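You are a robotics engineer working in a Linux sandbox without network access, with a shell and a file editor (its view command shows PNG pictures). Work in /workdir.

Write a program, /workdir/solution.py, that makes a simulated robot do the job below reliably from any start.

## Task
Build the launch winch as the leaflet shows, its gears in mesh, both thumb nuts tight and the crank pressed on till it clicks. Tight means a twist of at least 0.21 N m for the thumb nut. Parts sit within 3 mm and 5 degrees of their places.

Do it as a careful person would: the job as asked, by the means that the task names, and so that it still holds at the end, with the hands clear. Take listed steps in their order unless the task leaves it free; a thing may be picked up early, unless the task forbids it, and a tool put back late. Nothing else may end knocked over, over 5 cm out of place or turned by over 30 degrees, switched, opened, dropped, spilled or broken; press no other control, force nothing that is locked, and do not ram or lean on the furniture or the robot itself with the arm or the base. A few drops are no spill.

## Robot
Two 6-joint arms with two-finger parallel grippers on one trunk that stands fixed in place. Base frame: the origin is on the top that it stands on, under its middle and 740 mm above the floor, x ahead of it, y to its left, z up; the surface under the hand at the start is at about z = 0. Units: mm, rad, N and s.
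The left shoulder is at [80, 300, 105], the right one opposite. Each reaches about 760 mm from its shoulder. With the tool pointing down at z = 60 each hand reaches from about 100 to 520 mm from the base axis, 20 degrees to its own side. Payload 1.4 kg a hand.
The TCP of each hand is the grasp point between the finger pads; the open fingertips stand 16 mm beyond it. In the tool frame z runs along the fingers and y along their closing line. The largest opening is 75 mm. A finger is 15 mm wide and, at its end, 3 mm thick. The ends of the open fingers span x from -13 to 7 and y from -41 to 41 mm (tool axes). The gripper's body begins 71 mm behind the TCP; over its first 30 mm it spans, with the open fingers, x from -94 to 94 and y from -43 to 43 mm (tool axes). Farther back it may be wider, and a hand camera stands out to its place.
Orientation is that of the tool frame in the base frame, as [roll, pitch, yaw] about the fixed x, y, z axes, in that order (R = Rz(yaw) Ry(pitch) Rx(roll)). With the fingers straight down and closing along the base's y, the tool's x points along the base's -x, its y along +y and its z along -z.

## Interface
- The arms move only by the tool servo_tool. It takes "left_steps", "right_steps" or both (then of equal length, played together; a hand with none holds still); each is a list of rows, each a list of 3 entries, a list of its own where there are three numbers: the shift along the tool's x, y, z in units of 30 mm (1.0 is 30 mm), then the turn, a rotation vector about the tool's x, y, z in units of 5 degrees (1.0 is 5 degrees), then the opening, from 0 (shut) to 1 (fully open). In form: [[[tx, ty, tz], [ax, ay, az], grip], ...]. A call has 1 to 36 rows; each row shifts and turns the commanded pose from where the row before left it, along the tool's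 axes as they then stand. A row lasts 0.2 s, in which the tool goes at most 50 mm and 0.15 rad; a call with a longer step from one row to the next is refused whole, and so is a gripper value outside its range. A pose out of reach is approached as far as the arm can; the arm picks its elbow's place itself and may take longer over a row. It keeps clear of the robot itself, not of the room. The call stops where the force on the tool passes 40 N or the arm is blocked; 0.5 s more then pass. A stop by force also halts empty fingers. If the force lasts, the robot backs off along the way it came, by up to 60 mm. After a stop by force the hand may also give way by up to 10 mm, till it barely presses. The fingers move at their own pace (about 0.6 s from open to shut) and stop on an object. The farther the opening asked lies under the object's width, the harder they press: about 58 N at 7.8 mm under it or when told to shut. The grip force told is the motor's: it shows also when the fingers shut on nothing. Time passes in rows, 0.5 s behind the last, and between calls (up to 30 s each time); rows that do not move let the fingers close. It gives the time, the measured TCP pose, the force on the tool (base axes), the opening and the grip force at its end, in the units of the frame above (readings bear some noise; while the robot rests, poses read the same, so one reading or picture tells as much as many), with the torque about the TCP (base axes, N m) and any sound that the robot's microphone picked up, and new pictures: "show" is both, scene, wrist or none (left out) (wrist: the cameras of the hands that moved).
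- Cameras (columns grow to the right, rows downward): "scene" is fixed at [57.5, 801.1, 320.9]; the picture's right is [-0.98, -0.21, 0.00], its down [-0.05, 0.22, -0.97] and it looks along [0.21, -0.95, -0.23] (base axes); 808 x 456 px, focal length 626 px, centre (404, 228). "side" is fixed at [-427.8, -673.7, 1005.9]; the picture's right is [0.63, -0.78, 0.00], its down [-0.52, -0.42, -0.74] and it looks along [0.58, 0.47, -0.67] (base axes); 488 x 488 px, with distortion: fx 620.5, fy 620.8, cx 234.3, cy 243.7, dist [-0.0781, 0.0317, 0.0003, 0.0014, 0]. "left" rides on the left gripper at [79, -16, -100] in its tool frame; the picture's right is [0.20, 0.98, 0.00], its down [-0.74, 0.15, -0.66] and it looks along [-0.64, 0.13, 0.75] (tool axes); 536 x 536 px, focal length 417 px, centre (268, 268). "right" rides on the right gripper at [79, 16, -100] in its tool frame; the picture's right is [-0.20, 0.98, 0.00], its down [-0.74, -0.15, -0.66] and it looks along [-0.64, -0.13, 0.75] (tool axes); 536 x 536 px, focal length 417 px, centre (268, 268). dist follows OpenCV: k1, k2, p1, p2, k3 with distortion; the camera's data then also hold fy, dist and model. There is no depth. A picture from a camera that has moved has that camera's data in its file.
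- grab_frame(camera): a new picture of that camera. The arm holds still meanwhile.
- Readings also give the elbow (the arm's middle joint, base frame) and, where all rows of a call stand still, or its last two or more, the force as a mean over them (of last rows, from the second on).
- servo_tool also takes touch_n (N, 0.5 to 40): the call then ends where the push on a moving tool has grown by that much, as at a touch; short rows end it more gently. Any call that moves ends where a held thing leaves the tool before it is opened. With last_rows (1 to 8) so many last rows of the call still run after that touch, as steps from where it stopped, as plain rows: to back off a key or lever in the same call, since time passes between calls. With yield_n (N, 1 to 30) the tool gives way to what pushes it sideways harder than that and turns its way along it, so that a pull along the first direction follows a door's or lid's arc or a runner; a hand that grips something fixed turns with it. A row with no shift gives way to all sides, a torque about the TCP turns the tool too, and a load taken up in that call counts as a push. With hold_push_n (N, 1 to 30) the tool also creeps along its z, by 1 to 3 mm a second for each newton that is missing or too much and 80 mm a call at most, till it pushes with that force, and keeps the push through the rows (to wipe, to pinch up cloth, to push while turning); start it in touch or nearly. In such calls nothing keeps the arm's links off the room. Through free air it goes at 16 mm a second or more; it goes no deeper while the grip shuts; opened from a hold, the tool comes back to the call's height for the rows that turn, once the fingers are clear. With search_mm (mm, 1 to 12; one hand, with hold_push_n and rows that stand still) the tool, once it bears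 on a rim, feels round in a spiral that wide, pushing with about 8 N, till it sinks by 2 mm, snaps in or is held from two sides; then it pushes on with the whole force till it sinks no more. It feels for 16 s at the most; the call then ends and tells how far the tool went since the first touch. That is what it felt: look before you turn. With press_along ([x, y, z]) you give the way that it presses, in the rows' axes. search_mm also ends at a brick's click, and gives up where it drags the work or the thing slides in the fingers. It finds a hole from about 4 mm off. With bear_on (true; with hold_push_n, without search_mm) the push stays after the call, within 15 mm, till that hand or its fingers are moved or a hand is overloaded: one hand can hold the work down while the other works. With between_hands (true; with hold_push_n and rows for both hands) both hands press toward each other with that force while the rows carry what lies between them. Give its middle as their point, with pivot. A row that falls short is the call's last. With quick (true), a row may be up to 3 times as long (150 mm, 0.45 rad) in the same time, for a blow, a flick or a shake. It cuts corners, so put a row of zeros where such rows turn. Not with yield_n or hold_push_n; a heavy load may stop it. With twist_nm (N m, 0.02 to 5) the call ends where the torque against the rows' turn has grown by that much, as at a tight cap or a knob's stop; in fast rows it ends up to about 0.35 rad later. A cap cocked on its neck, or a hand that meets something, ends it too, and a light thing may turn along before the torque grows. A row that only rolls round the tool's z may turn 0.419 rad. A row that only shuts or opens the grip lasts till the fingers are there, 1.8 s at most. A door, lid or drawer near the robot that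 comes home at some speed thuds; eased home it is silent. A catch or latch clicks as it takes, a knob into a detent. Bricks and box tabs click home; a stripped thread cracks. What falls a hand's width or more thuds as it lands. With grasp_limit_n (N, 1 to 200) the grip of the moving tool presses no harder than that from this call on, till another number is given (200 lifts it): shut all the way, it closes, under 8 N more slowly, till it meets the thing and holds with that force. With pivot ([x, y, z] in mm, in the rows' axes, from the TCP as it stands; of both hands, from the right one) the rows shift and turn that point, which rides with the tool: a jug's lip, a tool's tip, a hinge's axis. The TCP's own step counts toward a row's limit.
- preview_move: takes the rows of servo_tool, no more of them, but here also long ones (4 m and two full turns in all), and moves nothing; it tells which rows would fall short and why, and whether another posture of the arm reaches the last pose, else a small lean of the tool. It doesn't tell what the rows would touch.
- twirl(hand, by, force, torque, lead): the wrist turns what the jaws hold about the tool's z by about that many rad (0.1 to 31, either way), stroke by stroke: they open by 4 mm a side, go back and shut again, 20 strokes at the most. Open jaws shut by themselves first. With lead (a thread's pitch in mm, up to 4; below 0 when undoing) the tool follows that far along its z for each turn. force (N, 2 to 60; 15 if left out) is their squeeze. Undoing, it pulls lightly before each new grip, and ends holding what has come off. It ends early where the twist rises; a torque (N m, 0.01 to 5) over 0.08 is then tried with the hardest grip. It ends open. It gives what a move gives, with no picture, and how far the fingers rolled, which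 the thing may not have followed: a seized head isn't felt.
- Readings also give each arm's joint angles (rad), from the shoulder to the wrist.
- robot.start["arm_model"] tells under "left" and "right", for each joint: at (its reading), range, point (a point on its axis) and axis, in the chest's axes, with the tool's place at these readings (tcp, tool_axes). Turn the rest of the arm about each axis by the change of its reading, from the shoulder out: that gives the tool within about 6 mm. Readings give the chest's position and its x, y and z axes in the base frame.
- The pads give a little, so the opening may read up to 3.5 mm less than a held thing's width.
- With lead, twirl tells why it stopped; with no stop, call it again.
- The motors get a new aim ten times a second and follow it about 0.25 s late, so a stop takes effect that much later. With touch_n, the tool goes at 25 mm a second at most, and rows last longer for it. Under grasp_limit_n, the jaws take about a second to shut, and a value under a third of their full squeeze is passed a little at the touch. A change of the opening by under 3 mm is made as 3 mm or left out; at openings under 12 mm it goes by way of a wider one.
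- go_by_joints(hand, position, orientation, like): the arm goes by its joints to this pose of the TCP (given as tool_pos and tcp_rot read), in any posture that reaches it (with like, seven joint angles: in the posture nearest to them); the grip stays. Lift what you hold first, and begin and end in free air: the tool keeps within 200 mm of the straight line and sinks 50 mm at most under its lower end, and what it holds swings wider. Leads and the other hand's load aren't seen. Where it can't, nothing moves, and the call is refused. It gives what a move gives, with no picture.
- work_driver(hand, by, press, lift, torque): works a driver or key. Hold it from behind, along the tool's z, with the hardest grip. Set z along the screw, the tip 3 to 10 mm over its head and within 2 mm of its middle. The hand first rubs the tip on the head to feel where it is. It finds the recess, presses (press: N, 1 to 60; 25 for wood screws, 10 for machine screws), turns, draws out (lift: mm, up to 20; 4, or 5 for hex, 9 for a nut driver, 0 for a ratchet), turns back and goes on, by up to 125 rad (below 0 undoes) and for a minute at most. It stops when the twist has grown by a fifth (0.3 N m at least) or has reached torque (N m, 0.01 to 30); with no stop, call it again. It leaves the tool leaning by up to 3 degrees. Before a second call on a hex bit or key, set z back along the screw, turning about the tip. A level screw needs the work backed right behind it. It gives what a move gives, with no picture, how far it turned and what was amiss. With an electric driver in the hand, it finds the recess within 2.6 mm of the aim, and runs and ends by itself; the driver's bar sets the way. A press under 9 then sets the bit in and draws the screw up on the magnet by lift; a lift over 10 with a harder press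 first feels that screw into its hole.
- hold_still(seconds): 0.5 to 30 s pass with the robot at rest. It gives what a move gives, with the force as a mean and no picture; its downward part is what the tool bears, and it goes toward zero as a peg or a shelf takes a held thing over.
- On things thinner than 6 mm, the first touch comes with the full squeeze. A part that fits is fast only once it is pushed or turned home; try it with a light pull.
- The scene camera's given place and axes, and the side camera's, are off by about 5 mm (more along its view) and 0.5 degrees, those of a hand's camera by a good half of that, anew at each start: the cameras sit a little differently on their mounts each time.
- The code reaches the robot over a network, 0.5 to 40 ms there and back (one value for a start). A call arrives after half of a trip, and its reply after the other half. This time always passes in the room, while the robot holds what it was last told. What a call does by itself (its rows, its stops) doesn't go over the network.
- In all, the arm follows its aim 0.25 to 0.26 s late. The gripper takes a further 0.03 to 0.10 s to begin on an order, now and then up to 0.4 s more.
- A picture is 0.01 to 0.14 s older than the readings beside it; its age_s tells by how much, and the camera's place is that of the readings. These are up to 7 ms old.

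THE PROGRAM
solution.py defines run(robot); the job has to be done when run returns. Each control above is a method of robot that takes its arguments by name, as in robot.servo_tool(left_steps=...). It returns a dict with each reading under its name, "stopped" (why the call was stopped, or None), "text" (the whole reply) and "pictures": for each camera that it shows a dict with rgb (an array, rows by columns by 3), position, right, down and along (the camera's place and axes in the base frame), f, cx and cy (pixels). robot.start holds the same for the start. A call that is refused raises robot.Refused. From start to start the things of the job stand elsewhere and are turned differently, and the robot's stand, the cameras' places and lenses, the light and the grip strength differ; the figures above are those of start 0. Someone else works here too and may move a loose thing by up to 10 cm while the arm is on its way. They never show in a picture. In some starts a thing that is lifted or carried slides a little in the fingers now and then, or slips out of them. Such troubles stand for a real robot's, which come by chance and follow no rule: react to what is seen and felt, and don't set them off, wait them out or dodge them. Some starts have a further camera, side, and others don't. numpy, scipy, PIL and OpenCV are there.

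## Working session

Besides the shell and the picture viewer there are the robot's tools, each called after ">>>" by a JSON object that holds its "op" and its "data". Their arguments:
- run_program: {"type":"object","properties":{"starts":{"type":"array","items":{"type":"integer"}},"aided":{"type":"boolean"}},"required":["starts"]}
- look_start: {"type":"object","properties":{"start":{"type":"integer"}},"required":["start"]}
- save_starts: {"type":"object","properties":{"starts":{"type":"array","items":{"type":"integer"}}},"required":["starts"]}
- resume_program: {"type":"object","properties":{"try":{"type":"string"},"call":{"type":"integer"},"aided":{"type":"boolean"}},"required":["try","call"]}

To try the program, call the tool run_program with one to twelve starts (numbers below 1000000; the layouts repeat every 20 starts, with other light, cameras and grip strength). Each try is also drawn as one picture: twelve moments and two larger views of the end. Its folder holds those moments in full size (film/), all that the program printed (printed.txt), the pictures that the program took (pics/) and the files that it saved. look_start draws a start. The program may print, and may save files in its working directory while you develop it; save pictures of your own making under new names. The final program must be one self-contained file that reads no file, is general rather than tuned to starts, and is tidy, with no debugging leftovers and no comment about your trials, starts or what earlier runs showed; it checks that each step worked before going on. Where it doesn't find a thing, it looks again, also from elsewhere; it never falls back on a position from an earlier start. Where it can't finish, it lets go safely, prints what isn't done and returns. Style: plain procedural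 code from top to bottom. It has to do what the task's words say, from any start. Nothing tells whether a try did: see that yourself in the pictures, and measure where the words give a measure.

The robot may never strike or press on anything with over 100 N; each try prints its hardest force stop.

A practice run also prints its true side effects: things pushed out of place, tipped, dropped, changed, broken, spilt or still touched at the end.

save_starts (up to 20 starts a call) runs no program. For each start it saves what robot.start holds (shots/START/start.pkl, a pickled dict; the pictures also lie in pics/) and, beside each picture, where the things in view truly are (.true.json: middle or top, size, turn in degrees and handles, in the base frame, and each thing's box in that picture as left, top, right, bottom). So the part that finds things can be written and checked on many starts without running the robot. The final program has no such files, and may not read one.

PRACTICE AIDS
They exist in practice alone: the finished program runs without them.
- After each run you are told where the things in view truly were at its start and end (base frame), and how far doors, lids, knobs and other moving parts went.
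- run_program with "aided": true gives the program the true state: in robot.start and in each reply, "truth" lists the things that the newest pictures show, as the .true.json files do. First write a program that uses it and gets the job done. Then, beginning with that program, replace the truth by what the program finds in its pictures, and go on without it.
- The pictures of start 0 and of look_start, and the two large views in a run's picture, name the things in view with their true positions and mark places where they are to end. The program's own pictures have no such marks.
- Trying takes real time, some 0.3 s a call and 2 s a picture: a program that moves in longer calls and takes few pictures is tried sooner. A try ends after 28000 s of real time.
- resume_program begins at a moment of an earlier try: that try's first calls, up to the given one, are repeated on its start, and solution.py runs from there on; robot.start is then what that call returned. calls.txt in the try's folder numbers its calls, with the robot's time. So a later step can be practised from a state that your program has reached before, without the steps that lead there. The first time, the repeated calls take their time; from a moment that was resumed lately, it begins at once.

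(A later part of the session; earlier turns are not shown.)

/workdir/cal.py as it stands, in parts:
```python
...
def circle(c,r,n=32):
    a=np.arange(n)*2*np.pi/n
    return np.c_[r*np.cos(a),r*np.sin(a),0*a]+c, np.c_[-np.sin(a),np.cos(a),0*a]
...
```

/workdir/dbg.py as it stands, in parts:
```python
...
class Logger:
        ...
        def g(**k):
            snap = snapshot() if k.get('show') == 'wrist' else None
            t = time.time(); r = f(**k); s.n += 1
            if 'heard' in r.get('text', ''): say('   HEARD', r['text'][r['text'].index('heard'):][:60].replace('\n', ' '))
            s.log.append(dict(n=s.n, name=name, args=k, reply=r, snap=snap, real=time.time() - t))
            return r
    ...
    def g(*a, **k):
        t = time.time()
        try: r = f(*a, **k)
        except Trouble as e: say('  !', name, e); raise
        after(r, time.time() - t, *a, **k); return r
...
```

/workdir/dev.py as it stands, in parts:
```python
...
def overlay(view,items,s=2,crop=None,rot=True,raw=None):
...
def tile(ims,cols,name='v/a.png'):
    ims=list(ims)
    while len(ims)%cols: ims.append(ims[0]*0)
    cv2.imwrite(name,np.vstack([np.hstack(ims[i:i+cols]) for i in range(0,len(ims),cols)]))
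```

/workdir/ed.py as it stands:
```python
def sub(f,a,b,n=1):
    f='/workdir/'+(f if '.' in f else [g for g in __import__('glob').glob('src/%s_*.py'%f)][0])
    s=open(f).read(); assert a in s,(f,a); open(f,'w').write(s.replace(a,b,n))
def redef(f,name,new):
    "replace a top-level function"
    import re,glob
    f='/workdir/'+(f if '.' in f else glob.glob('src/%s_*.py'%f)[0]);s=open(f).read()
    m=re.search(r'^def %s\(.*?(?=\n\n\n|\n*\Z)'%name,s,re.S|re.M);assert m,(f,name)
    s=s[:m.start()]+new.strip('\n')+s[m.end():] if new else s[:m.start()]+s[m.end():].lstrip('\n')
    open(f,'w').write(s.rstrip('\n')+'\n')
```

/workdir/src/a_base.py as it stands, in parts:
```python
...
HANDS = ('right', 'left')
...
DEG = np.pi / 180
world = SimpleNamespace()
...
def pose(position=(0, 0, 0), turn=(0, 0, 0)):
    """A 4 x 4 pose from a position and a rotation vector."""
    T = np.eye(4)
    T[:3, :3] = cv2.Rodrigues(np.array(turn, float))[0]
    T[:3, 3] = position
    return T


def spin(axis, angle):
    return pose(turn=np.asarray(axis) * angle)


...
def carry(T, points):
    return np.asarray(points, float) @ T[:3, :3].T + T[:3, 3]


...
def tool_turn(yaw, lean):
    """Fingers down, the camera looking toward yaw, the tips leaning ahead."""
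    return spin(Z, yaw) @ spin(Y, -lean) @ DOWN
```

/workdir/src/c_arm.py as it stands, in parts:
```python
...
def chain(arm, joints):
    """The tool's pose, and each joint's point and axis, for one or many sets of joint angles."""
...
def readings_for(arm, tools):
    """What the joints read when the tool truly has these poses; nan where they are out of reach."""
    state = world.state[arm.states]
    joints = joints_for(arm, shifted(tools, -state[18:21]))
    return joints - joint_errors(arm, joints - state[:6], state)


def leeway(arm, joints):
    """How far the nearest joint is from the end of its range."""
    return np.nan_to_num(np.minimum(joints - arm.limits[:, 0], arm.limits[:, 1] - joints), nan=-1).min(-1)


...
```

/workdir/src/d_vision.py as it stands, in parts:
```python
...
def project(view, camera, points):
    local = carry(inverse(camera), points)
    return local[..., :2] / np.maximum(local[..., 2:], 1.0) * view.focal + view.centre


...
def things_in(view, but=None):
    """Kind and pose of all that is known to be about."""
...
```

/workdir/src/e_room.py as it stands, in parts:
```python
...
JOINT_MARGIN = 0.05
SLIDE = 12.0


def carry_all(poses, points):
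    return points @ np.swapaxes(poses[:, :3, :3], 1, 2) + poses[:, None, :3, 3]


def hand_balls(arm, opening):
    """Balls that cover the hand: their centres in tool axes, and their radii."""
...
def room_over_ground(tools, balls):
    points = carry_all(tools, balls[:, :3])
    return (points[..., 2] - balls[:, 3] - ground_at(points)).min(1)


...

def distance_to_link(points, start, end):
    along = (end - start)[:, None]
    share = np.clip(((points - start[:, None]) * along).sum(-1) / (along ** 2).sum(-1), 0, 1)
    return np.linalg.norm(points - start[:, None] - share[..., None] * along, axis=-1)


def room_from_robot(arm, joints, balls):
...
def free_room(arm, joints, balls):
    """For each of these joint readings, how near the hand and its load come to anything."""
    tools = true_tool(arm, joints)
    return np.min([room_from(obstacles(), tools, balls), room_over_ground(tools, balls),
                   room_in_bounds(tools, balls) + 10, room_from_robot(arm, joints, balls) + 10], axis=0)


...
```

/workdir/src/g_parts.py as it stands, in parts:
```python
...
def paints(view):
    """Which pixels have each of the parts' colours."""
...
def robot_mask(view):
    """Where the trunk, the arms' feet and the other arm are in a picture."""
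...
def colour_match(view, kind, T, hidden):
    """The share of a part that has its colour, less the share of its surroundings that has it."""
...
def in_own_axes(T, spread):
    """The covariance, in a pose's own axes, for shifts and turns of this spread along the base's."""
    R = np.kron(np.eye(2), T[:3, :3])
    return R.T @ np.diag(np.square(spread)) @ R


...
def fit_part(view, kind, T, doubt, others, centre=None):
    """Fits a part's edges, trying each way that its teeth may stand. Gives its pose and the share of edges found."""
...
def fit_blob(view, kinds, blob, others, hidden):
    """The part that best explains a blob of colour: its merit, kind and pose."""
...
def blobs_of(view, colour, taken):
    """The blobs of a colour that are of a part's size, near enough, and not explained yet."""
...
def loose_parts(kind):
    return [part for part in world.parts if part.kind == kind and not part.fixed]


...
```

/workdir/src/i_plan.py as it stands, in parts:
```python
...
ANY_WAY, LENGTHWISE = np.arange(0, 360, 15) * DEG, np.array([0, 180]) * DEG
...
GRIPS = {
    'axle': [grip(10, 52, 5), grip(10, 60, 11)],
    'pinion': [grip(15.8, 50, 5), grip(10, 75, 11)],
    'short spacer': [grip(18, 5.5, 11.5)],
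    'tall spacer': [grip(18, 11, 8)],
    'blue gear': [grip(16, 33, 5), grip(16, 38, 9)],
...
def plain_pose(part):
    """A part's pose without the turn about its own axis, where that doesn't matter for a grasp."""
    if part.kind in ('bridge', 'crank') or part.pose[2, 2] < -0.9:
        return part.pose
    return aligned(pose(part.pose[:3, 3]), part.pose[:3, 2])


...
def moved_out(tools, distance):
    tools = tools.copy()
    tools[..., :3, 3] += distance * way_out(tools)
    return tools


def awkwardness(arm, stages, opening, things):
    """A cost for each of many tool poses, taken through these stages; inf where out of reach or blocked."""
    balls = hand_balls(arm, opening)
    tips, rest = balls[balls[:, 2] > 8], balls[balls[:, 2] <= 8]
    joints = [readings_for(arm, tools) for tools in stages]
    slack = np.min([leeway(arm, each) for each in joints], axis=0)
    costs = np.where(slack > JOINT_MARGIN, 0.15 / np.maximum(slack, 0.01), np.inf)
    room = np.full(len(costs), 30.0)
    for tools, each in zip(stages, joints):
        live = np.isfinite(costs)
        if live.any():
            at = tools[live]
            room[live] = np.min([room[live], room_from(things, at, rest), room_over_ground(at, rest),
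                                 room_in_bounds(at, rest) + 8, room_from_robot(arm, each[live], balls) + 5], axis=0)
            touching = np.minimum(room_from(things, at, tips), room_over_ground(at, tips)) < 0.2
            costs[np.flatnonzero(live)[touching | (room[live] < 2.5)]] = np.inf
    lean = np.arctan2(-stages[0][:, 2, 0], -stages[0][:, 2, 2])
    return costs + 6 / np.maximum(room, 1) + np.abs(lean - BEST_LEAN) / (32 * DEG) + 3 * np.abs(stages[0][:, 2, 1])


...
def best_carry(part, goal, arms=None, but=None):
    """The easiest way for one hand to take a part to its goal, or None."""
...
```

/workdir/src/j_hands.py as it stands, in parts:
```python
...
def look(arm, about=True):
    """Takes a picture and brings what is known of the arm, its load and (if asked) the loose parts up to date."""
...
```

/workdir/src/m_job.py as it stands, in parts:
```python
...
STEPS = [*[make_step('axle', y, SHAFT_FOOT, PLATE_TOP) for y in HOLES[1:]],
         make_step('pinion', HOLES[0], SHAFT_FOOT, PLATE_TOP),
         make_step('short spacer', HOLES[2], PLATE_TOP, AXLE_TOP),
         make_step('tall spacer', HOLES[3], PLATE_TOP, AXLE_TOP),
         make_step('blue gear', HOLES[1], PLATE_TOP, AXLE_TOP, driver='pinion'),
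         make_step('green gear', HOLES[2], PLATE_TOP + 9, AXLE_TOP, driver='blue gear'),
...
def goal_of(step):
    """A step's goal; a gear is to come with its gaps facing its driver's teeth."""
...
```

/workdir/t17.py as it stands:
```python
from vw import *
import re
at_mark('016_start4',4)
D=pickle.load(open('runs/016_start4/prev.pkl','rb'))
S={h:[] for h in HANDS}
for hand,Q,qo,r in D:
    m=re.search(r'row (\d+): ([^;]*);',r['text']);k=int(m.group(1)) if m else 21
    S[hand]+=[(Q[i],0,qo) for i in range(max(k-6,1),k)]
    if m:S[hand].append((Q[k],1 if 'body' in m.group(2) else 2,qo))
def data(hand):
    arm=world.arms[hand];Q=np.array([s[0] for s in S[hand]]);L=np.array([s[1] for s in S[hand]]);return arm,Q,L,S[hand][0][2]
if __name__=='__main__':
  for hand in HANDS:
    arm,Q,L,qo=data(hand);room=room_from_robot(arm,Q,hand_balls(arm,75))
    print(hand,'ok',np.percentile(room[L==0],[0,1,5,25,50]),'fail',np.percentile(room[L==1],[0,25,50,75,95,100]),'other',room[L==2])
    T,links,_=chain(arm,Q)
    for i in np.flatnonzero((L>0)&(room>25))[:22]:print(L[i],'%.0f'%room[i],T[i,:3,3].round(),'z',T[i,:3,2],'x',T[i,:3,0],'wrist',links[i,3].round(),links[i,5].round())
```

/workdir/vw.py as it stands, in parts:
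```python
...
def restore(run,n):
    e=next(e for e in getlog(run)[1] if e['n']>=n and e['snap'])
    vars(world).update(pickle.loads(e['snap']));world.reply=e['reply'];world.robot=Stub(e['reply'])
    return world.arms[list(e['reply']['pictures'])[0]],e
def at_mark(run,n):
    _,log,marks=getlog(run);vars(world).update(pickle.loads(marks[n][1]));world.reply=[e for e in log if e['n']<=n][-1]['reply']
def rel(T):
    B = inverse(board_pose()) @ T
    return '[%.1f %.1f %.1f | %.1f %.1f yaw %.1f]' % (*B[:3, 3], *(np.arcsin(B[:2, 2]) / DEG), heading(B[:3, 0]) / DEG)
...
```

```bash
cd /workdir && export OMP_NUM_THREADS=1 && cat > t18.py <<'E'
from t17 import *
from scipy.optimize import minimize
DD=[]
for hand in HANDS:
    arm,Q,L,qo=data(hand);other=[a for a in world.arms.values() if a is not arm][0]
    T,links,_=chain(arm,Q);DD.append((arm,T,links,chain(other,qo)[1],L,other))
def seg(P,a,b):
    a=np.broadcast_to(a,(len(P),3));b=np.broadcast_to(b,(len(P),3));return distance_to_link(P,a,b)
names='tip wide body barrel eye wrist fore upper foot footh base baseh pole px py top oth tipw'.split()
x0=np.array([5,20,30,44,24,40,35,42,45,90,60,50,25,-150,0,0,42,40.])
def rooms(x):
    p=dict(zip(names,x));out=[]
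    for arm,T,links,ol,L,other in DD:
        eye=arm.mount[:3,3]
        B=np.array([(0,s*p['tipw'],5,p['tip']) for s in(1,-1)]+[(-30,s*p['tipw'],-45,p['wide']) for s in(1,-1)]+[(x_,s*25,-85,p['body']) for s in(1,-1) for x_ in(-70,-10)]+[(-44,0,z,p['barrel']) for z in(-125,-165,-205)]+[(*(eye-12*arm.mount[:3,2]),p['eye'])])
        P=carry_all(T,B[:,:3]);R=B[:,3]
        A=np.concatenate([P,links[:,3:5],np.moveaxis(np.linspace(links[:,2],links[:,3],5)[1:4],0,1)],1);RA=np.r_[R,p['wrist'],p['wrist'],[p['fore']]*3]
        f=arm.points[0]*[1,1,0];g=other.points[0]*[1,1,0]
        r=[(seg(P,links[:,1],links[:,2])-R).min(1)-p['upper'],(seg(P,f,f+p['footh']*Z)-R).min(1)-p['foot'],(seg(P,g,g+p['footh']*Z)-R).min(1)-p['foot'],
           (seg(A,0*Z,p['baseh']*Z)-RA).min(1)-p['base'],(seg(A,p['top']*X,np.array([p['px'],p['py'],450]))-RA).min(1)-p['pole'],(seg(A,ol[1],ol[2])-RA).min(1)-p['oth']]
        out.append(np.array(r))
    return np.concatenate(out,1)
L=np.concatenate([d[4] for d in DD])
def loss(x):
    r=rooms(x).min(0);return (np.logaddexp(0,-r[L==0]/3).sum()+4*np.logaddexp(0,r[L>0]/3).sum())+0.004*((x-x0)**2).sum()
x=minimize(loss,x0,method='Powell',options=dict(maxiter=6,xtol=.3)).x
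print(dict(zip(names,x.round().tolist())));R=rooms(x);r=R.min(0)
print('ok',np.percentile(r[L==0],[0,1,5,10,25,50]),'fail',np.percentile(r[L>0],[0,25,50,75,90,95,99,100]),np.bincount(R.argmin(0)[L>0]))
T=np.concatenate([d[1] for d in DD])
for i in np.flatnonzero((L>0)&(r>8)):print(L[i],R[:,i].round(),T[i,:3,3].round(),'z',T[i,:3,2],'x',T[i,:3,0])
E
time python3 t18.py
```

```text
{'tip': 22.0, 'wide': 45.0, 'body': 52.0, 'barrel': 44.0, 'eye': 23.0, 'wrist': 63.0, 'fore': 53.0, 'upper': 40.0, 'foot': 79.0, 'footh': 39.0, 'base': 35.0, 'baseh': 65.0, 'pole': 29.0, 'px': -135.0, 'py': -6.0, 'top': 1.0, 'oth': 40.0, 'tipw': 31.0}
ok [-45.22 -10.63   0.32   7.17  21.05  41.6 ] fail [-62.52 -16.39  -8.91  -3.47   0.92   4.86  14.68  21.95] [ 77  49  10  56 100  10]
1 [195. 264.  12.  27.  39.  21.] [106. 177.  65.] z [ 0.24  0.5  -0.83] x [-0.27 -0.79 -0.55]
1 [ 26.  15. 567. 328. 257. 512.] [ 128. -417.   50.] z [ 0.02  0.08 -1.  ] x [0.26 0.96 0.09]
1 [ 32.  22. 602. 331. 259. 513.] [  26. -445.   65.] z [-0.17  0.06 -0.98] x [-0.77  0.62  0.17]
1 [197. 260.  15.  75.  95.  31.] [  96. -184.   42.] z [-0.21 -0.55 -0.81] x [ 0.23  0.78 -0.58]
1 [193. 291.  13.  34.  29.  35.] [  78. -153.   52.] z [ 0.5  -0.34 -0.8 ] x [-0.55  0.6  -0.59]
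1 [ 10.   9. 324.  97.  82. 328.] [100. 169.  72.] z [ 0.22  0.09 -0.97] x [-0.95 -0.19 -0.23]
1 [ 14.  16. 613. 366. 373. 617.] [ 65. 435.  49.] z [-0.37 -0.38 -0.85] x [-0.54 -0.66  0.53]
1 [ 38.  22. 615. 344. 278. 526.] [ 62. 440.  60.] z [ 0.11 -0.11 -0.99] x [ 0.62 -0.77  0.15]
1 [ 13.  11. 557. 278. 212. 450.] [ 41. 428.  73.] z [ 0.1   0.1  -0.99] x [-0.66 -0.74 -0.14]
real	0m16.278s
user	0m14.784s
sys	0m1.278s
```

```bash
cd /workdir && export OMP_NUM_THREADS=1 && python3 - <<'P'
from ed import *
redef('e','room_from_robot','''
def room_from_robot(arm, joints):
    """How far the arm is from where the robot stops it to keep clear of itself, and its wrist from the table."""
    tools, links, _ = chain(arm, joints)
    balls = np.vstack([GUARD, np.r_[arm.mount[:3, 3] - 12 * arm.mount[:3, 2], 23]])
    hand = carry_all(tools, balls[:, :3])
    forearm = np.swapaxes(np.linspace(links[:, 2], links[:, 3], 5)[1:], 0, 1)
    whole, radii = np.concatenate([hand, forearm, links[:, 4:5]], 1), np.r_[balls[:, 3], 53, 53, 53, 63, 63]
    foot, other_foot = arm.points[0] * [1, 1, 0], arm.points[0] * [1, -1, 0]
    room = [distance_to_link(hand, *link) - balls[:, 3] - radius for *link, radius in
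            ((links[:, 1], links[:, 2], 40), (foot, foot + 39 * Z, 79), (other_foot, other_foot + 39 * Z, 79))]
    room += [distance_to_link(whole, *link) - radii - radius for *link, radius in
             ((0 * Z, 65 * Z, 35), (0 * Z, 450 * Z - 135 * X, 29), (other_foot + 100 * Z, other_foot + 370 * Z, 40))]
    return np.hstack(room + [links[:, 3:5, 2] - 90]).min(1)
''')
redef('e','distance_to_link','''
def distance_to_link(points, start, end):
    along, points = (end - start)[..., None, :], points - start[..., None, :]
    share = np.clip((points * along).sum(-1) / (along ** 2).sum(-1), 0, 1)
    return np.linalg.norm(points - share[..., None] * along, axis=-1)
''')
sub('e','''SLIDE = 12.0
''','''SLIDE = 12.0
# Balls round the hand, in tool axes, which the robot keeps off its own body.
GUARD = np.array([*[(x, side * y, z, radius) for side in (1, -1) for x, y, z, radius in
                    ((0, 31, 5, 22), (-30, 31, -45, 45), (-70, 25, -85, 52), (-10, 25, -85, 52))],
                  *[(-44, 0, z, 44) for z in (-125, -165, -205)]])
''')
sub('e',"room_from_robot(arm, joints, balls) + 10]","room_from_robot(arm, joints) + 2]")
sub('i',"room_from_robot(arm, each[live], balls) + 5]","room_from_robot(arm, each[live]) / 2 + 3]")
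P
cat > t19.py <<'E'
from vw import *
at_mark('015_start4',166)
p=loose_parts('pinion')[0];print(p.pose[:3,3]);R=[]
for arm in world.arms.values():
  for hold in GRIPS['pinion']:
    K=[(y,l) for y in ANY_WAY for l in range(-64,65,8)]
    for side in (0,-30,30,-45,45):
      T=np.array([plain_pose(p)@hold.frame@tool_turn(y,l*DEG)@spin(X,side*DEG)@pose(-hold.beyond*Z) for y,l in K])
      Q=readings_for(arm,T);ok=leeway(arm,Q)>0.05
      if ok.any():
        r=room_from_robot(arm,Q[ok]);r2=room_from_robot(arm,np.nan_to_num(readings_for(arm,moved_out(T[ok],40))));g=room_over_ground(T[ok],hand_balls(arm,30))
        for i in np.argsort(-r+(g<2)*100)[:3]:print(arm.hand,hold.width,side,np.array(K)[ok][i]/[DEG,1],'%.0f %.0f ground %.0f'%(r[i],r2[i],g[i]))
E
python3 t19.py
```

```text
[125.62 232.77  -0.93]
right 15.8 0 [135.  40.] -2 10 ground 37
right 15.8 0 [135.  48.] -2 11 ground 30
right 15.8 0 [135.  56.] -2 11 ground 9
right 15.8 -30 [105.  48.] -1 14 ground 26
right 15.8 -30 [105.  40.] -1 214 ground 31
right 15.8 -30 [105.  56.] -2 12 ground 5
right 15.8 30 [150.  32.] -3 9 ground 31
right 15.8 30 [165.  48.] -4 11 ground 13
right 15.8 30 [150.  40.] -5 8 ground 31
right 15.8 -45 [90. 40.] -1 214 ground 30
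right 15.8 -45 [90. 48.] -1 14 ground 15
right 15.8 -45 [345. -24.] -2 14 ground 23
right 15.8 45 [165.  24.] -2 13 ground 28
right 15.8 45 [165.  32.] -3 11 ground 29
right 15.8 45 [165.  16.] -4 14 ground 28
right 10 0 [135.  56.] 10 31 ground 37
right 10 0 [135.  64.] 10 31 ground 15
right 10 0 [135.  48.] 10 30 ground 59
right 10 -30 [345. -48.] 12 34 ground 28
right 10 -30 [345. -40.] 11 34 ground 43
right 10 -30 [105.  40.] 10 214 ground 60
right 10 30 [165.  64.] 11 32 ground 3
right 10 30 [165.  56.] 11 32 ground 22
right 10 30 [165.  48.] 11 32 ground 42
right 10 -45 [  0. -32.] 11 36 ground 39
right 10 -45 [  0. -40.] 11 34 ground 26
right 10 -45 [  0. -48.] 11 33 ground 14
right 10 45 [180.  56.] 11 32 ground 8
right 10 45 [180.  40.] 11 34 ground 42
right 10 45 [180.  48.] 11 33 ground 25
left 15.8 0 [315. -48.] -8 7 ground 19
left 15.8 0 [315. -40.] -9 6 ground 36
left 15.8 0 [315. -32.] -11 3 ground 38
left 15.8 -30 [330. -24.] -9 5 ground 31
left 15.8 -30 [330. -16.] -10 5 ground 31
left 15.8 -30 [330. -32.] -10 4 ground 31
left 15.8 30 [285. -32.] -7 5 ground 27
left 15.8 30 [285. -24.] -10 5 ground 31
left 15.8 30 [285. -16.] -12 5 ground 31
left 15.8 -45 [330.  -8.] -8 7 ground 29
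left 15.8 -45 [345. -16.] -9 6 ground 29
left 15.8 -45 [330.   0.] -9 10 ground 29
left 15.8 45 [285.  -8.] -9 10 ground 29
left 15.8 45 [300.   8.] -9 12 ground 29
left 15.8 45 [300.  16.] -9 13 ground 28
left 10 0 [315. -24.] -0 8 ground 68
left 10 0 [315. -16.] -5 6 ground 69
left 10 0 [330. -24.] -6 3 ground 68
left 10 -30 [330.   0.] 1 10 ground 62
left 10 -30 [330.   8.] -1 11 ground 61
left 10 -30 [315.   8.] -4 15 ground 61
left 10 30 [300.   8.] -3 15 ground 61
left 10 30 [300.   0.] -4 14 ground 62
left 10 30 [315. -16.] -16 -1 ground 61
left 10 -45 [285.   0.] -19 -9 ground 59
left 10 -45 [285.  -8.] -21 -14 ground 58
left 10 -45 [285. -16.] -23 -18 ground 58
left 10 45 [  0. -32.] -33 -34 ground 47
left 10 45 [ 15. -32.] -36 -43 ground 47
left 10 45 [ 15. -40.] -37 -38 ground 34
```

```bash
cd /workdir && export OMP_NUM_THREADS=1 && python3 - <<'P'
from vw import *
at_mark('015_start4',166)
p=loose_parts('pinion')[0];g=goal_of(STEPS[3])
for xy in ((125.6,232.8),(119,221),(100,215),(140,240),(150,270)):
    p.pose[:2,3]=np.array(xy)+world.state[-4:-2]-(285,-60);t=time.time();pl=best_carry(p,g)
    print(xy,pl and (pl.arm.hand,pl.cost,pl.hold.width,rel(plain_pose(p)@pl.grasp)),time.time()-t)
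print(world.state[-4:])
P
./tr 015_start4 0 163 | grep -v -E "feel|glide|opening|held|follow" | cut -c1-110 | head -70
```

```text
(125.6, 232.8) ('right', np.float64(4.451219651807616), 10, '[-156.9 286.2 82.4 | -18.9 33.7 yaw -59.8]') 0.45082640647888184
(119, 221) ('right', np.float64(4.144825440430573), 10, '[-163.4 274.3 82.4 | -18.9 33.7 yaw -59.8]') 0.5390613079071045
(100, 215) ('right', np.float64(4.22700722183342), 10, '[-182.4 268.3 82.4 | -18.9 33.7 yaw -59.8]') 0.46906495094299316
(140, 240) ('right', np.float64(4.424342210772789), 10, '[-142.5 293.4 82.4 | -18.9 33.7 yaw -59.8]') 0.47982215881347656
(150, 270) ('right', np.float64(6.04688145852431), 10, '[-129.7 323.1 80.1 | -36.1 35.7 yaw -44.9]') 0.3954641819000244
[290.23 -60.73   0.14  -0.  ]
#3 look r pic 3 reg tool [-63.7 48.2 144.3 | 0.4 0.6 yaw 172.2]
#5 look r pic 4 reg tool [-65.4 46.9 146.0 | 0.6 0.5 yaw -154.7]
#7 look r pic 5 reg tool [-101.6 -15.2 207.8 | 7.8 11.5 yaw -155.0]
#10 look l pic 6 reg tool [-46.2 35.3 176.9 | 8.5 -14.3 yaw 150.8]
#12 look l pic 7 reg tool [-44.2 38.4 174.0 | 8.1 -13.5 yaw 154.5]
#14 look l pic 8 reg tool [-47.0 42.0 174.2 | 7.0 -12.9 yaw 154.6]
#16 look l pic 9 reg tool [-36.3 194.8 213.0 | 11.6 -10.1 yaw -117.0]
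#19 look r pic 10 NOREG tool [23.5 -243.7 211.0 | 15.7 -0.5 yaw 109.8]
#21 look r pic 11 reg tool [13.0 -147.9 212.5 | 14.8 5.4 yaw 95.5]
#23 look r pic 12 reg tool [-188.9 18.3 211.7 | 2.1 15.1 yaw -171.5]
#26 look l pic 13 reg tool [111.2 241.1 172.1 | 13.9 -4.3 yaw -95.9]
#28 look l pic 14 reg tool [53.8 118.6 175.6 | 12.0 -10.5 yaw 141.6]
#30 look l pic 15 reg tool [-155.7 -73.9 136.4 | 3.4 -18.1 yaw 135.6]
#33 look r pic 16 reg tool [-158.7 196.3 132.7 | 2.6 18.6 yaw -63.7]
#35 look r pic 17 reg tool [84.3 -121.2 149.6 | 1.3 0.0 yaw -90.4]
#35 bridge 0.93 [124.4 -0.2 16.7 | 0.1 0.0 yaw -0.1]
#35 drum 0.9 [16.1 -182.1 7.1 | 0.1 -0.1 yaw -2.8]
#35 nut 0.96 [71.7 4.9 8.3 | 0.0 -0.0 yaw 2.5]
#35 green gear 1.0 [2.0 253.5 8.1 | 0.0 -0.0 yaw -11.6]
#35 axle 0.93 [-60.1 178.2 8.5 | 0.4 0.6 yaw 0.0]
#35 crank 0.8 [150.4 190.8 20.4 | 86.8 -1.0 yaw 89.4]
#35 axle 0.91 [-60.2 214.1 9.2 | 0.5 0.0 yaw -0.2]
#35 axle 0.84 [-60.0 250.1 8.9 | 0.6 0.5 yaw 0.0]
#35 blue gear 0.84 [118.0 -314.0 6.1 | 0.1 0.1 yaw 8.0]
#35 nut 0.94 [100.9 -244.8 8.6 | 0.0 0.0 yaw -0.1]
#35 tall spacer 0.9 [-76.7 -238.1 8.3 | 0.0 0.0 yaw -0.7]
#35 short spacer 0.9 [17.1 -283.3 5.9 | 0.0 -0.0 yaw -1.2]
#35 === STEP axle 17.0
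#35 plan axle [-60.1 178.2 8.5 | 0.4 0.6 yaw 0.0] right cost 2.2 lean 16
#37 look r pic 18 reg tool [-62.6 173.2 110.5 | -0.5 15.6 yaw -88.8]
#37 plan axle [-60.1 178.1 8.8 | 0.2 0.1 yaw 0.0] right cost 1.4 lean 16
#67 look r pic 29 reg tool [-2.0 16.5 94.8 | 14.0 8.1 yaw -149.6]
#67 check axle True 0.90 [0.0 17.2 12.5 | 0.6 0.2 yaw -59.3]
#67 === STEP axle -23.0
#67 plan axle [-59.9 214.0 8.8 | 0.2 0.4 yaw 0.1] right cost 2.5 lean 24
#69 look r pic 30 reg tool [-56.9 212.7 110.9 | 0.7 23.8 yaw -90.5]
#69 plan axle [-60.1 214.1 8.8 | 0.4 0.3 yaw 0.1] right cost 1.8 lean 24
#102 look r pic 42 reg tool [-0.6 -21.7 95.6 | 22.7 7.0 yaw -164.4]
#102 check axle True 0.87 [0.1 -22.9 12.8 | 0.4 0.1 yaw -73.7]
#102 === STEP axle -63.0
#102 plan axle [-59.9 250.1 8.7 | 0.2 0.5 yaw -0.0] right cost 2.6 lean 24
#104 look r pic 43 reg tool [-58.4 249.8 106.4 | 12.4 20.1 yaw -120.6]
#104 plan axle [-60.1 250.2 8.9 | 0.4 0.1 yaw -0.0] right cost 1.8 lean 24
#131 look r pic 52 reg tool [1.2 -63.3 96.6 | 6.4 23.7 yaw -105.5]
#131 check axle True 0.79 [-0.1 -63.0 12.9 | 0.1 0.1 yaw 13.8]
#131 === STEP pinion 57.0
#133 look r pic 53 reg tool [-49.0 82.2 176.2 | 7.1 13.6 yaw -154.9]
#135 look r pic 54 reg tool [22.0 -26.5 145.0 | 0.0 0.1 yaw 150.2]
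#137 look r pic 55 NOREG tool [26.5 -243.0 211.8 | 14.8 -1.0 yaw 108.5]
#139 look r pic 56 reg tool [-191.5 14.0 209.3 | 1.9 14.6 yaw 157.2]
#141 look r pic 57 reg tool [-149.6 202.4 142.8 | 3.6 19.4 yaw -172.1]
#144 look l pic 58 reg tool [113.4 237.2 175.7 | 14.0 -4.8 yaw -129.3]
#146 look l pic 59 reg tool [-148.4 -81.7 140.7 | 3.5 -19.4 yaw 171.2]
#148 look l pic 60 reg tool [53.4 118.2 171.4 | 11.8 -10.3 yaw 177.3]
#150 look l pic 61 reg tool [12.7 273.5 213.4 | 14.4 -4.6 yaw -130.0]
#153 look r pic 62 NOREG tool [98.6 -232.9 144.8 | 0.0 0.7 yaw -145.2]
#156 look l pic 63 NOREG tool [-161.8 -75.8 134.9 | 2.8 -19.0 yaw 63.6]
#159 look r pic 64 reg tool [18.8 -329.8 209.6 | 14.4 -5.4 yaw 89.5]
#161 look r pic 65 reg tool [-151.6 204.5 144.4 | 3.1 19.3 yaw -29.8]
#163 look r pic 66 NOREG tool [-168.9 89.3 141.8 | 1.1 0.7 yaw -63.7]
#163 plan pinion [-165.7 292.9 -1.1 | 0.1 0.1 yaw -2.8] right cost 2.6 lean 24
 File "solution.py", line 2163, in run
 job()
 ~~~^^
 File "solution.py", line 2184, in job
 do_step(step)
 ~~~~~~~^^^^^^
 File "solution.py", line 2067, in do_step
 set_in(step)
 ~~~~~~^^^^^^
```

```bash
cd /workdir && export OMP_NUM_THREADS=1 && python3 - <<'P'
from vw import *
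ims=[]
for n in (16,33,141,150,161,163):
    arm,e=restore('015_start4',n);v=look(arm)
    im=overlay(v,things_in(v),1,rot=False);m=robot_mask(v);im[m]=im[m]*0.6+np.array([100,0,0])
    x,y=project(v,v.camera,np.array([124,221,30.]));cv2.circle(im,(int(x),int(y)),25,(0,0,255),1)
    ims.append(np.ascontiguousarray(im[::-1,::-1]))
tile(ims,3)
P
```

```text
(no output)
```

View /workdir/v/a.png

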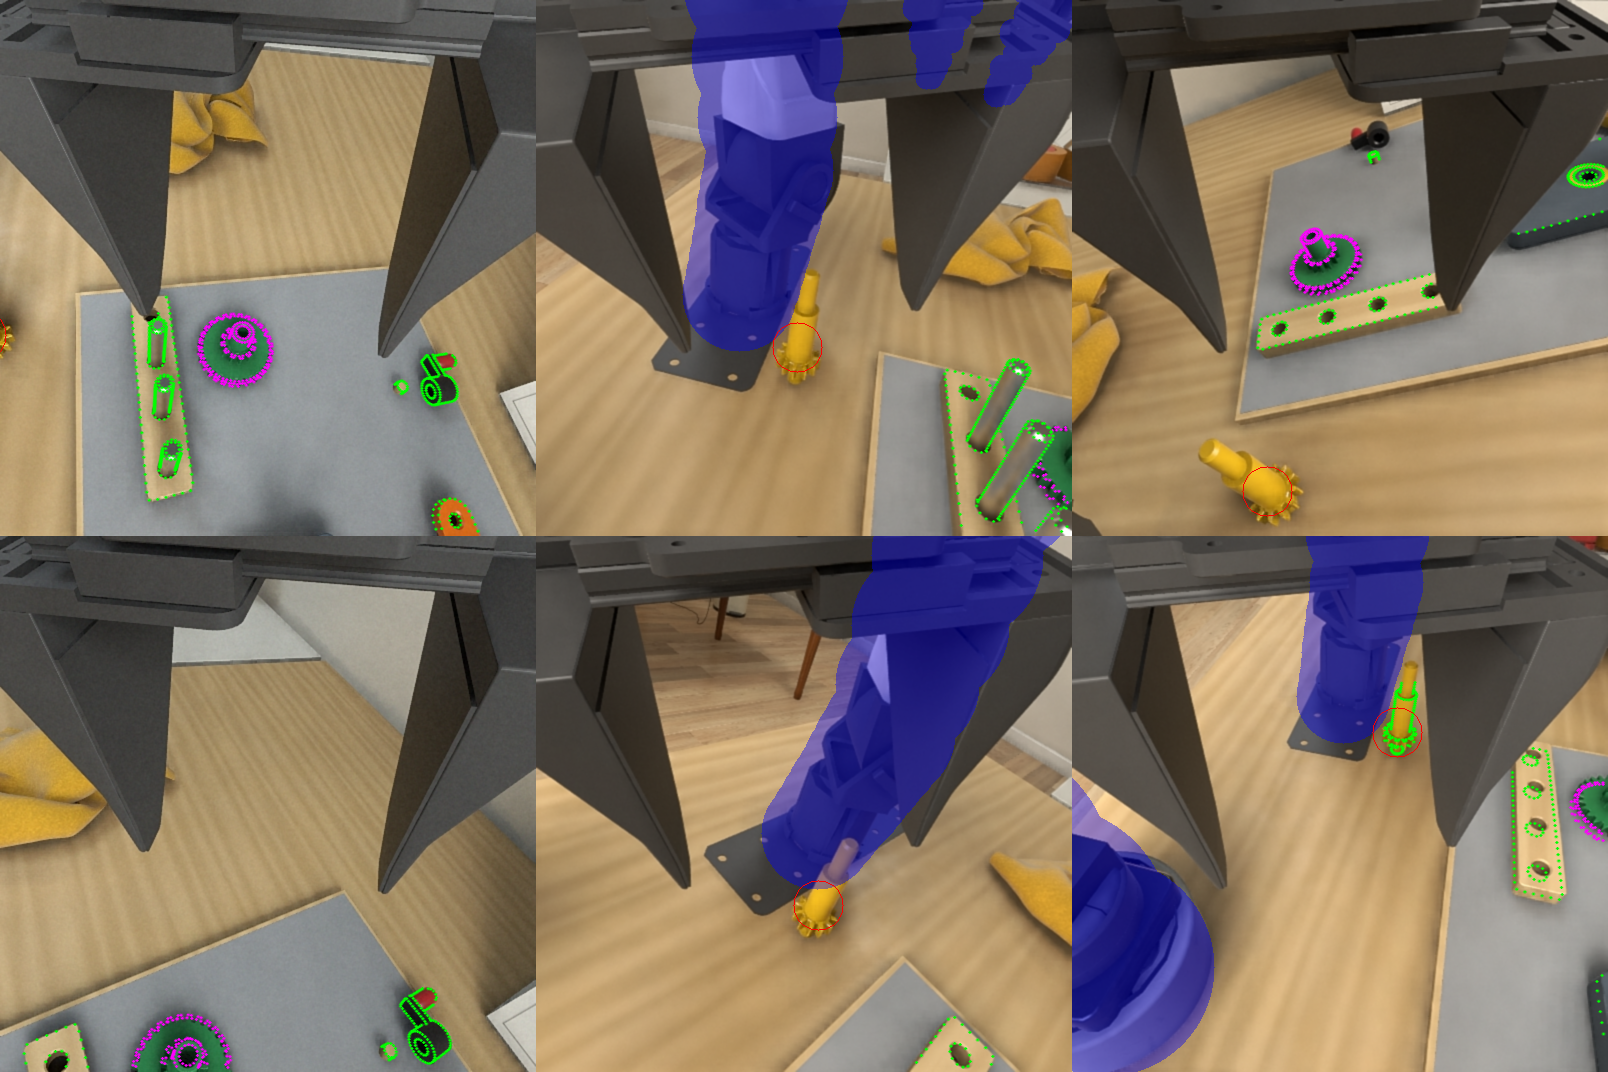

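```bash
cd /workdir && export OMP_NUM_THREADS=1 && python3 - <<'P'
from vw import *
ims=[]
for n in (33,141,161):
    arm,e=restore('015_start4',n);v=look(arm)
    red, green, blue = np.moveaxis(np.float32(np.log(v.rgb + 8) - arm.grey), 2, 0)
    x,y=np.int32(project(v,v.camera,np.array([124,221,30.])))
    print(n,'pinion warm/lime',(red-green)[y,x],(green-blue)[y,x],'wood',(red-green)[y+30,x-60],(green-blue)[y+30,x-60],arm.grey)
    im=overlay(v,[],1,rot=False);m=v.paints['yellow'];im[m]=im[m]*0.5+np.array([120,0,0])
    ims.append(np.ascontiguousarray(im[::-1,::-1]))
    for blob,area in blobs_of(v,'yellow',robot_mask(v)):
        for k in ('nut','pinion'):
            r=fit_blob(v,[k],blob,[],v.mask);print('  ',area,r[:2],r[2] is not None and (rel(r[2]),colour_match(v,k,r[2],v.mask)))
tile(ims,3)
P
```

```text
33 pinion warm/lime 0.21543026 1.5434093 wood 0.12111521 0.28324556 [4.98 4.94 4.9 ]
   1360.8316424552088 (0.0, 'nut') False
   1360.8316424552088 (np.float64(0.5467129778970213), 'pinion') ('[-167.7 291.6 -1.5 | 0.1 -0.0 yaw -0.9]', np.float64(0.6158063895574981))
141 pinion warm/lime 0.23634195 1.5139103 wood 0.17073822 0.33070564 [4.97 4.96 4.92]
   1097.7746363611 (0.0, 'nut') False
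   1097.7746363611 (np.float64(0.46677128006394325), 'pinion') ('[-163.9 286.0 -1.2 | -0.1 0.0 yaw 7.8]', np.float64(0.7121268946843642))
161 pinion warm/lime 0.23750114 1.5069907 wood 0.1289196 0.22713566 [4.97 4.96 4.92]
   1311.9159734828525 (0.0, 'nut') False
   1311.9159734828525 (np.float64(0.5444938215575155), 'pinion') ('[-169.0 286.8 -1.2 | 0.0 0.0 yaw 9.6]', np.float64(0.8189333109863817))
```

View /workdir/v/a.png

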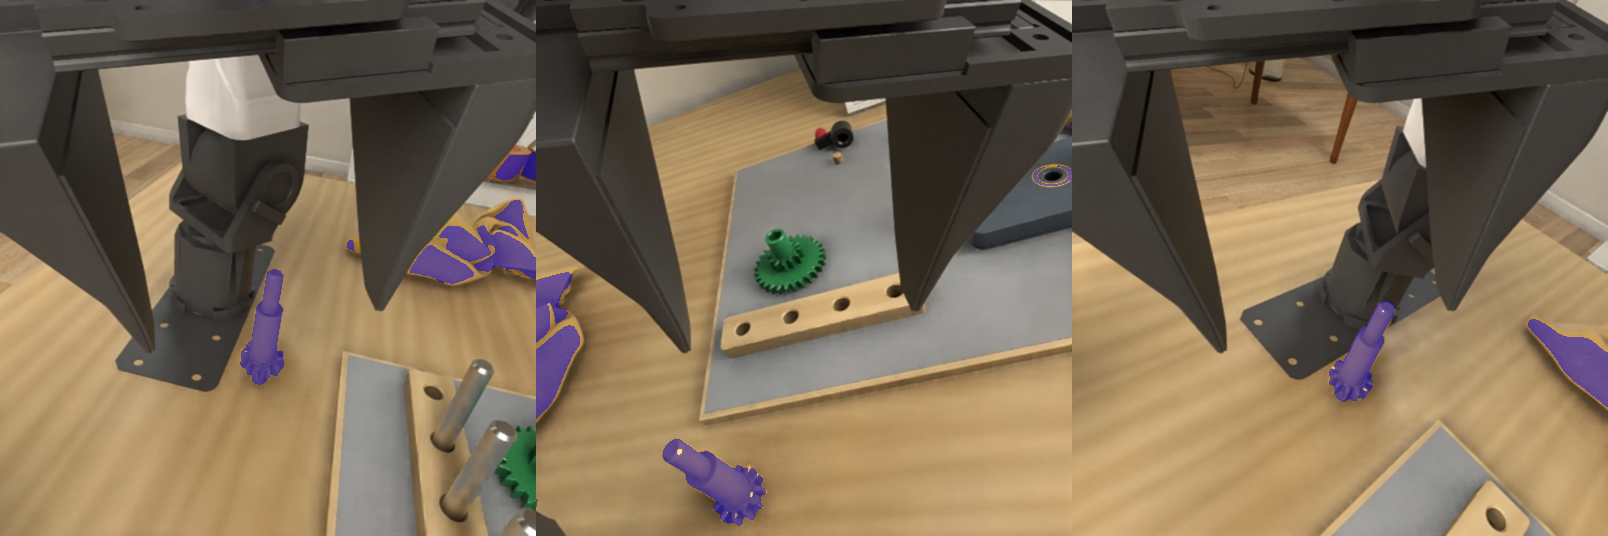

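```bash
cd /workdir && export OMP_NUM_THREADS=1 && python3 - <<'P'
from vw import *
ims=[]
for n in (33,141,161):
    arm,e=restore('015_start4',n);v=look(arm)
    for blob,area in blobs_of(v,'yellow',robot_mask(v)):
        r=fit_blob(v,['pinion'],blob,[],v.mask)
        ims.append(overlay(v,[('pinion',r[2])],3,(carry(r[2],(0,0,42)),500)))
        T,f=fit_part(v,'pinion',r[2],in_own_axes(r[2],(8,8,8,4*DEG,4*DEG,8*DEG)),[]);T,f=fit_part(v,'pinion',T,in_own_axes(r[2],(8,8,8,4*DEG,4*DEG,8*DEG)),[]);print(f,rel(T))
        ims.append(overlay(v,[('pinion',T)],3,(carry(r[2],(0,0,42)),500)))
    print([t for t in e['reply']['truth'] if 'pinion' in t['name']])
tile(ims[::2]+ims[1::2],3)
P
```

```text
0.7178419584827042 [-167.1 285.8 1.2 | 0.6 -3.4 yaw -13.6]
[{'name': 'pinion shaft', 'centre': [119.0, 221.0, 42.0], 'size': [28.0, 28.0, 84.0], 'yaw': 90.0, 'tilt': 0, 'foot_top_z': [0.0, 84.0]}]
0.7753441430320468 [-167.0 282.3 3.8 | -0.7 -2.0 yaw 7.7]
[{'name': 'pinion shaft', 'centre': [119.0, 221.0, 42.0], 'size': [28.0, 28.0, 84.0], 'yaw': 90.0, 'tilt': 0, 'foot_top_z': [0.0, 84.0]}]
0.9135649132283455 [-165.6 278.5 5.0 | 0.8 -0.8 yaw -0.1]
[{'name': 'pinion shaft', 'centre': [119.0, 221.0, 42.0], 'size': [28.0, 28.0, 84.0], 'yaw': 90.0, 'tilt': 0, 'foot_top_z': [0.0, 84.0]}]
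```

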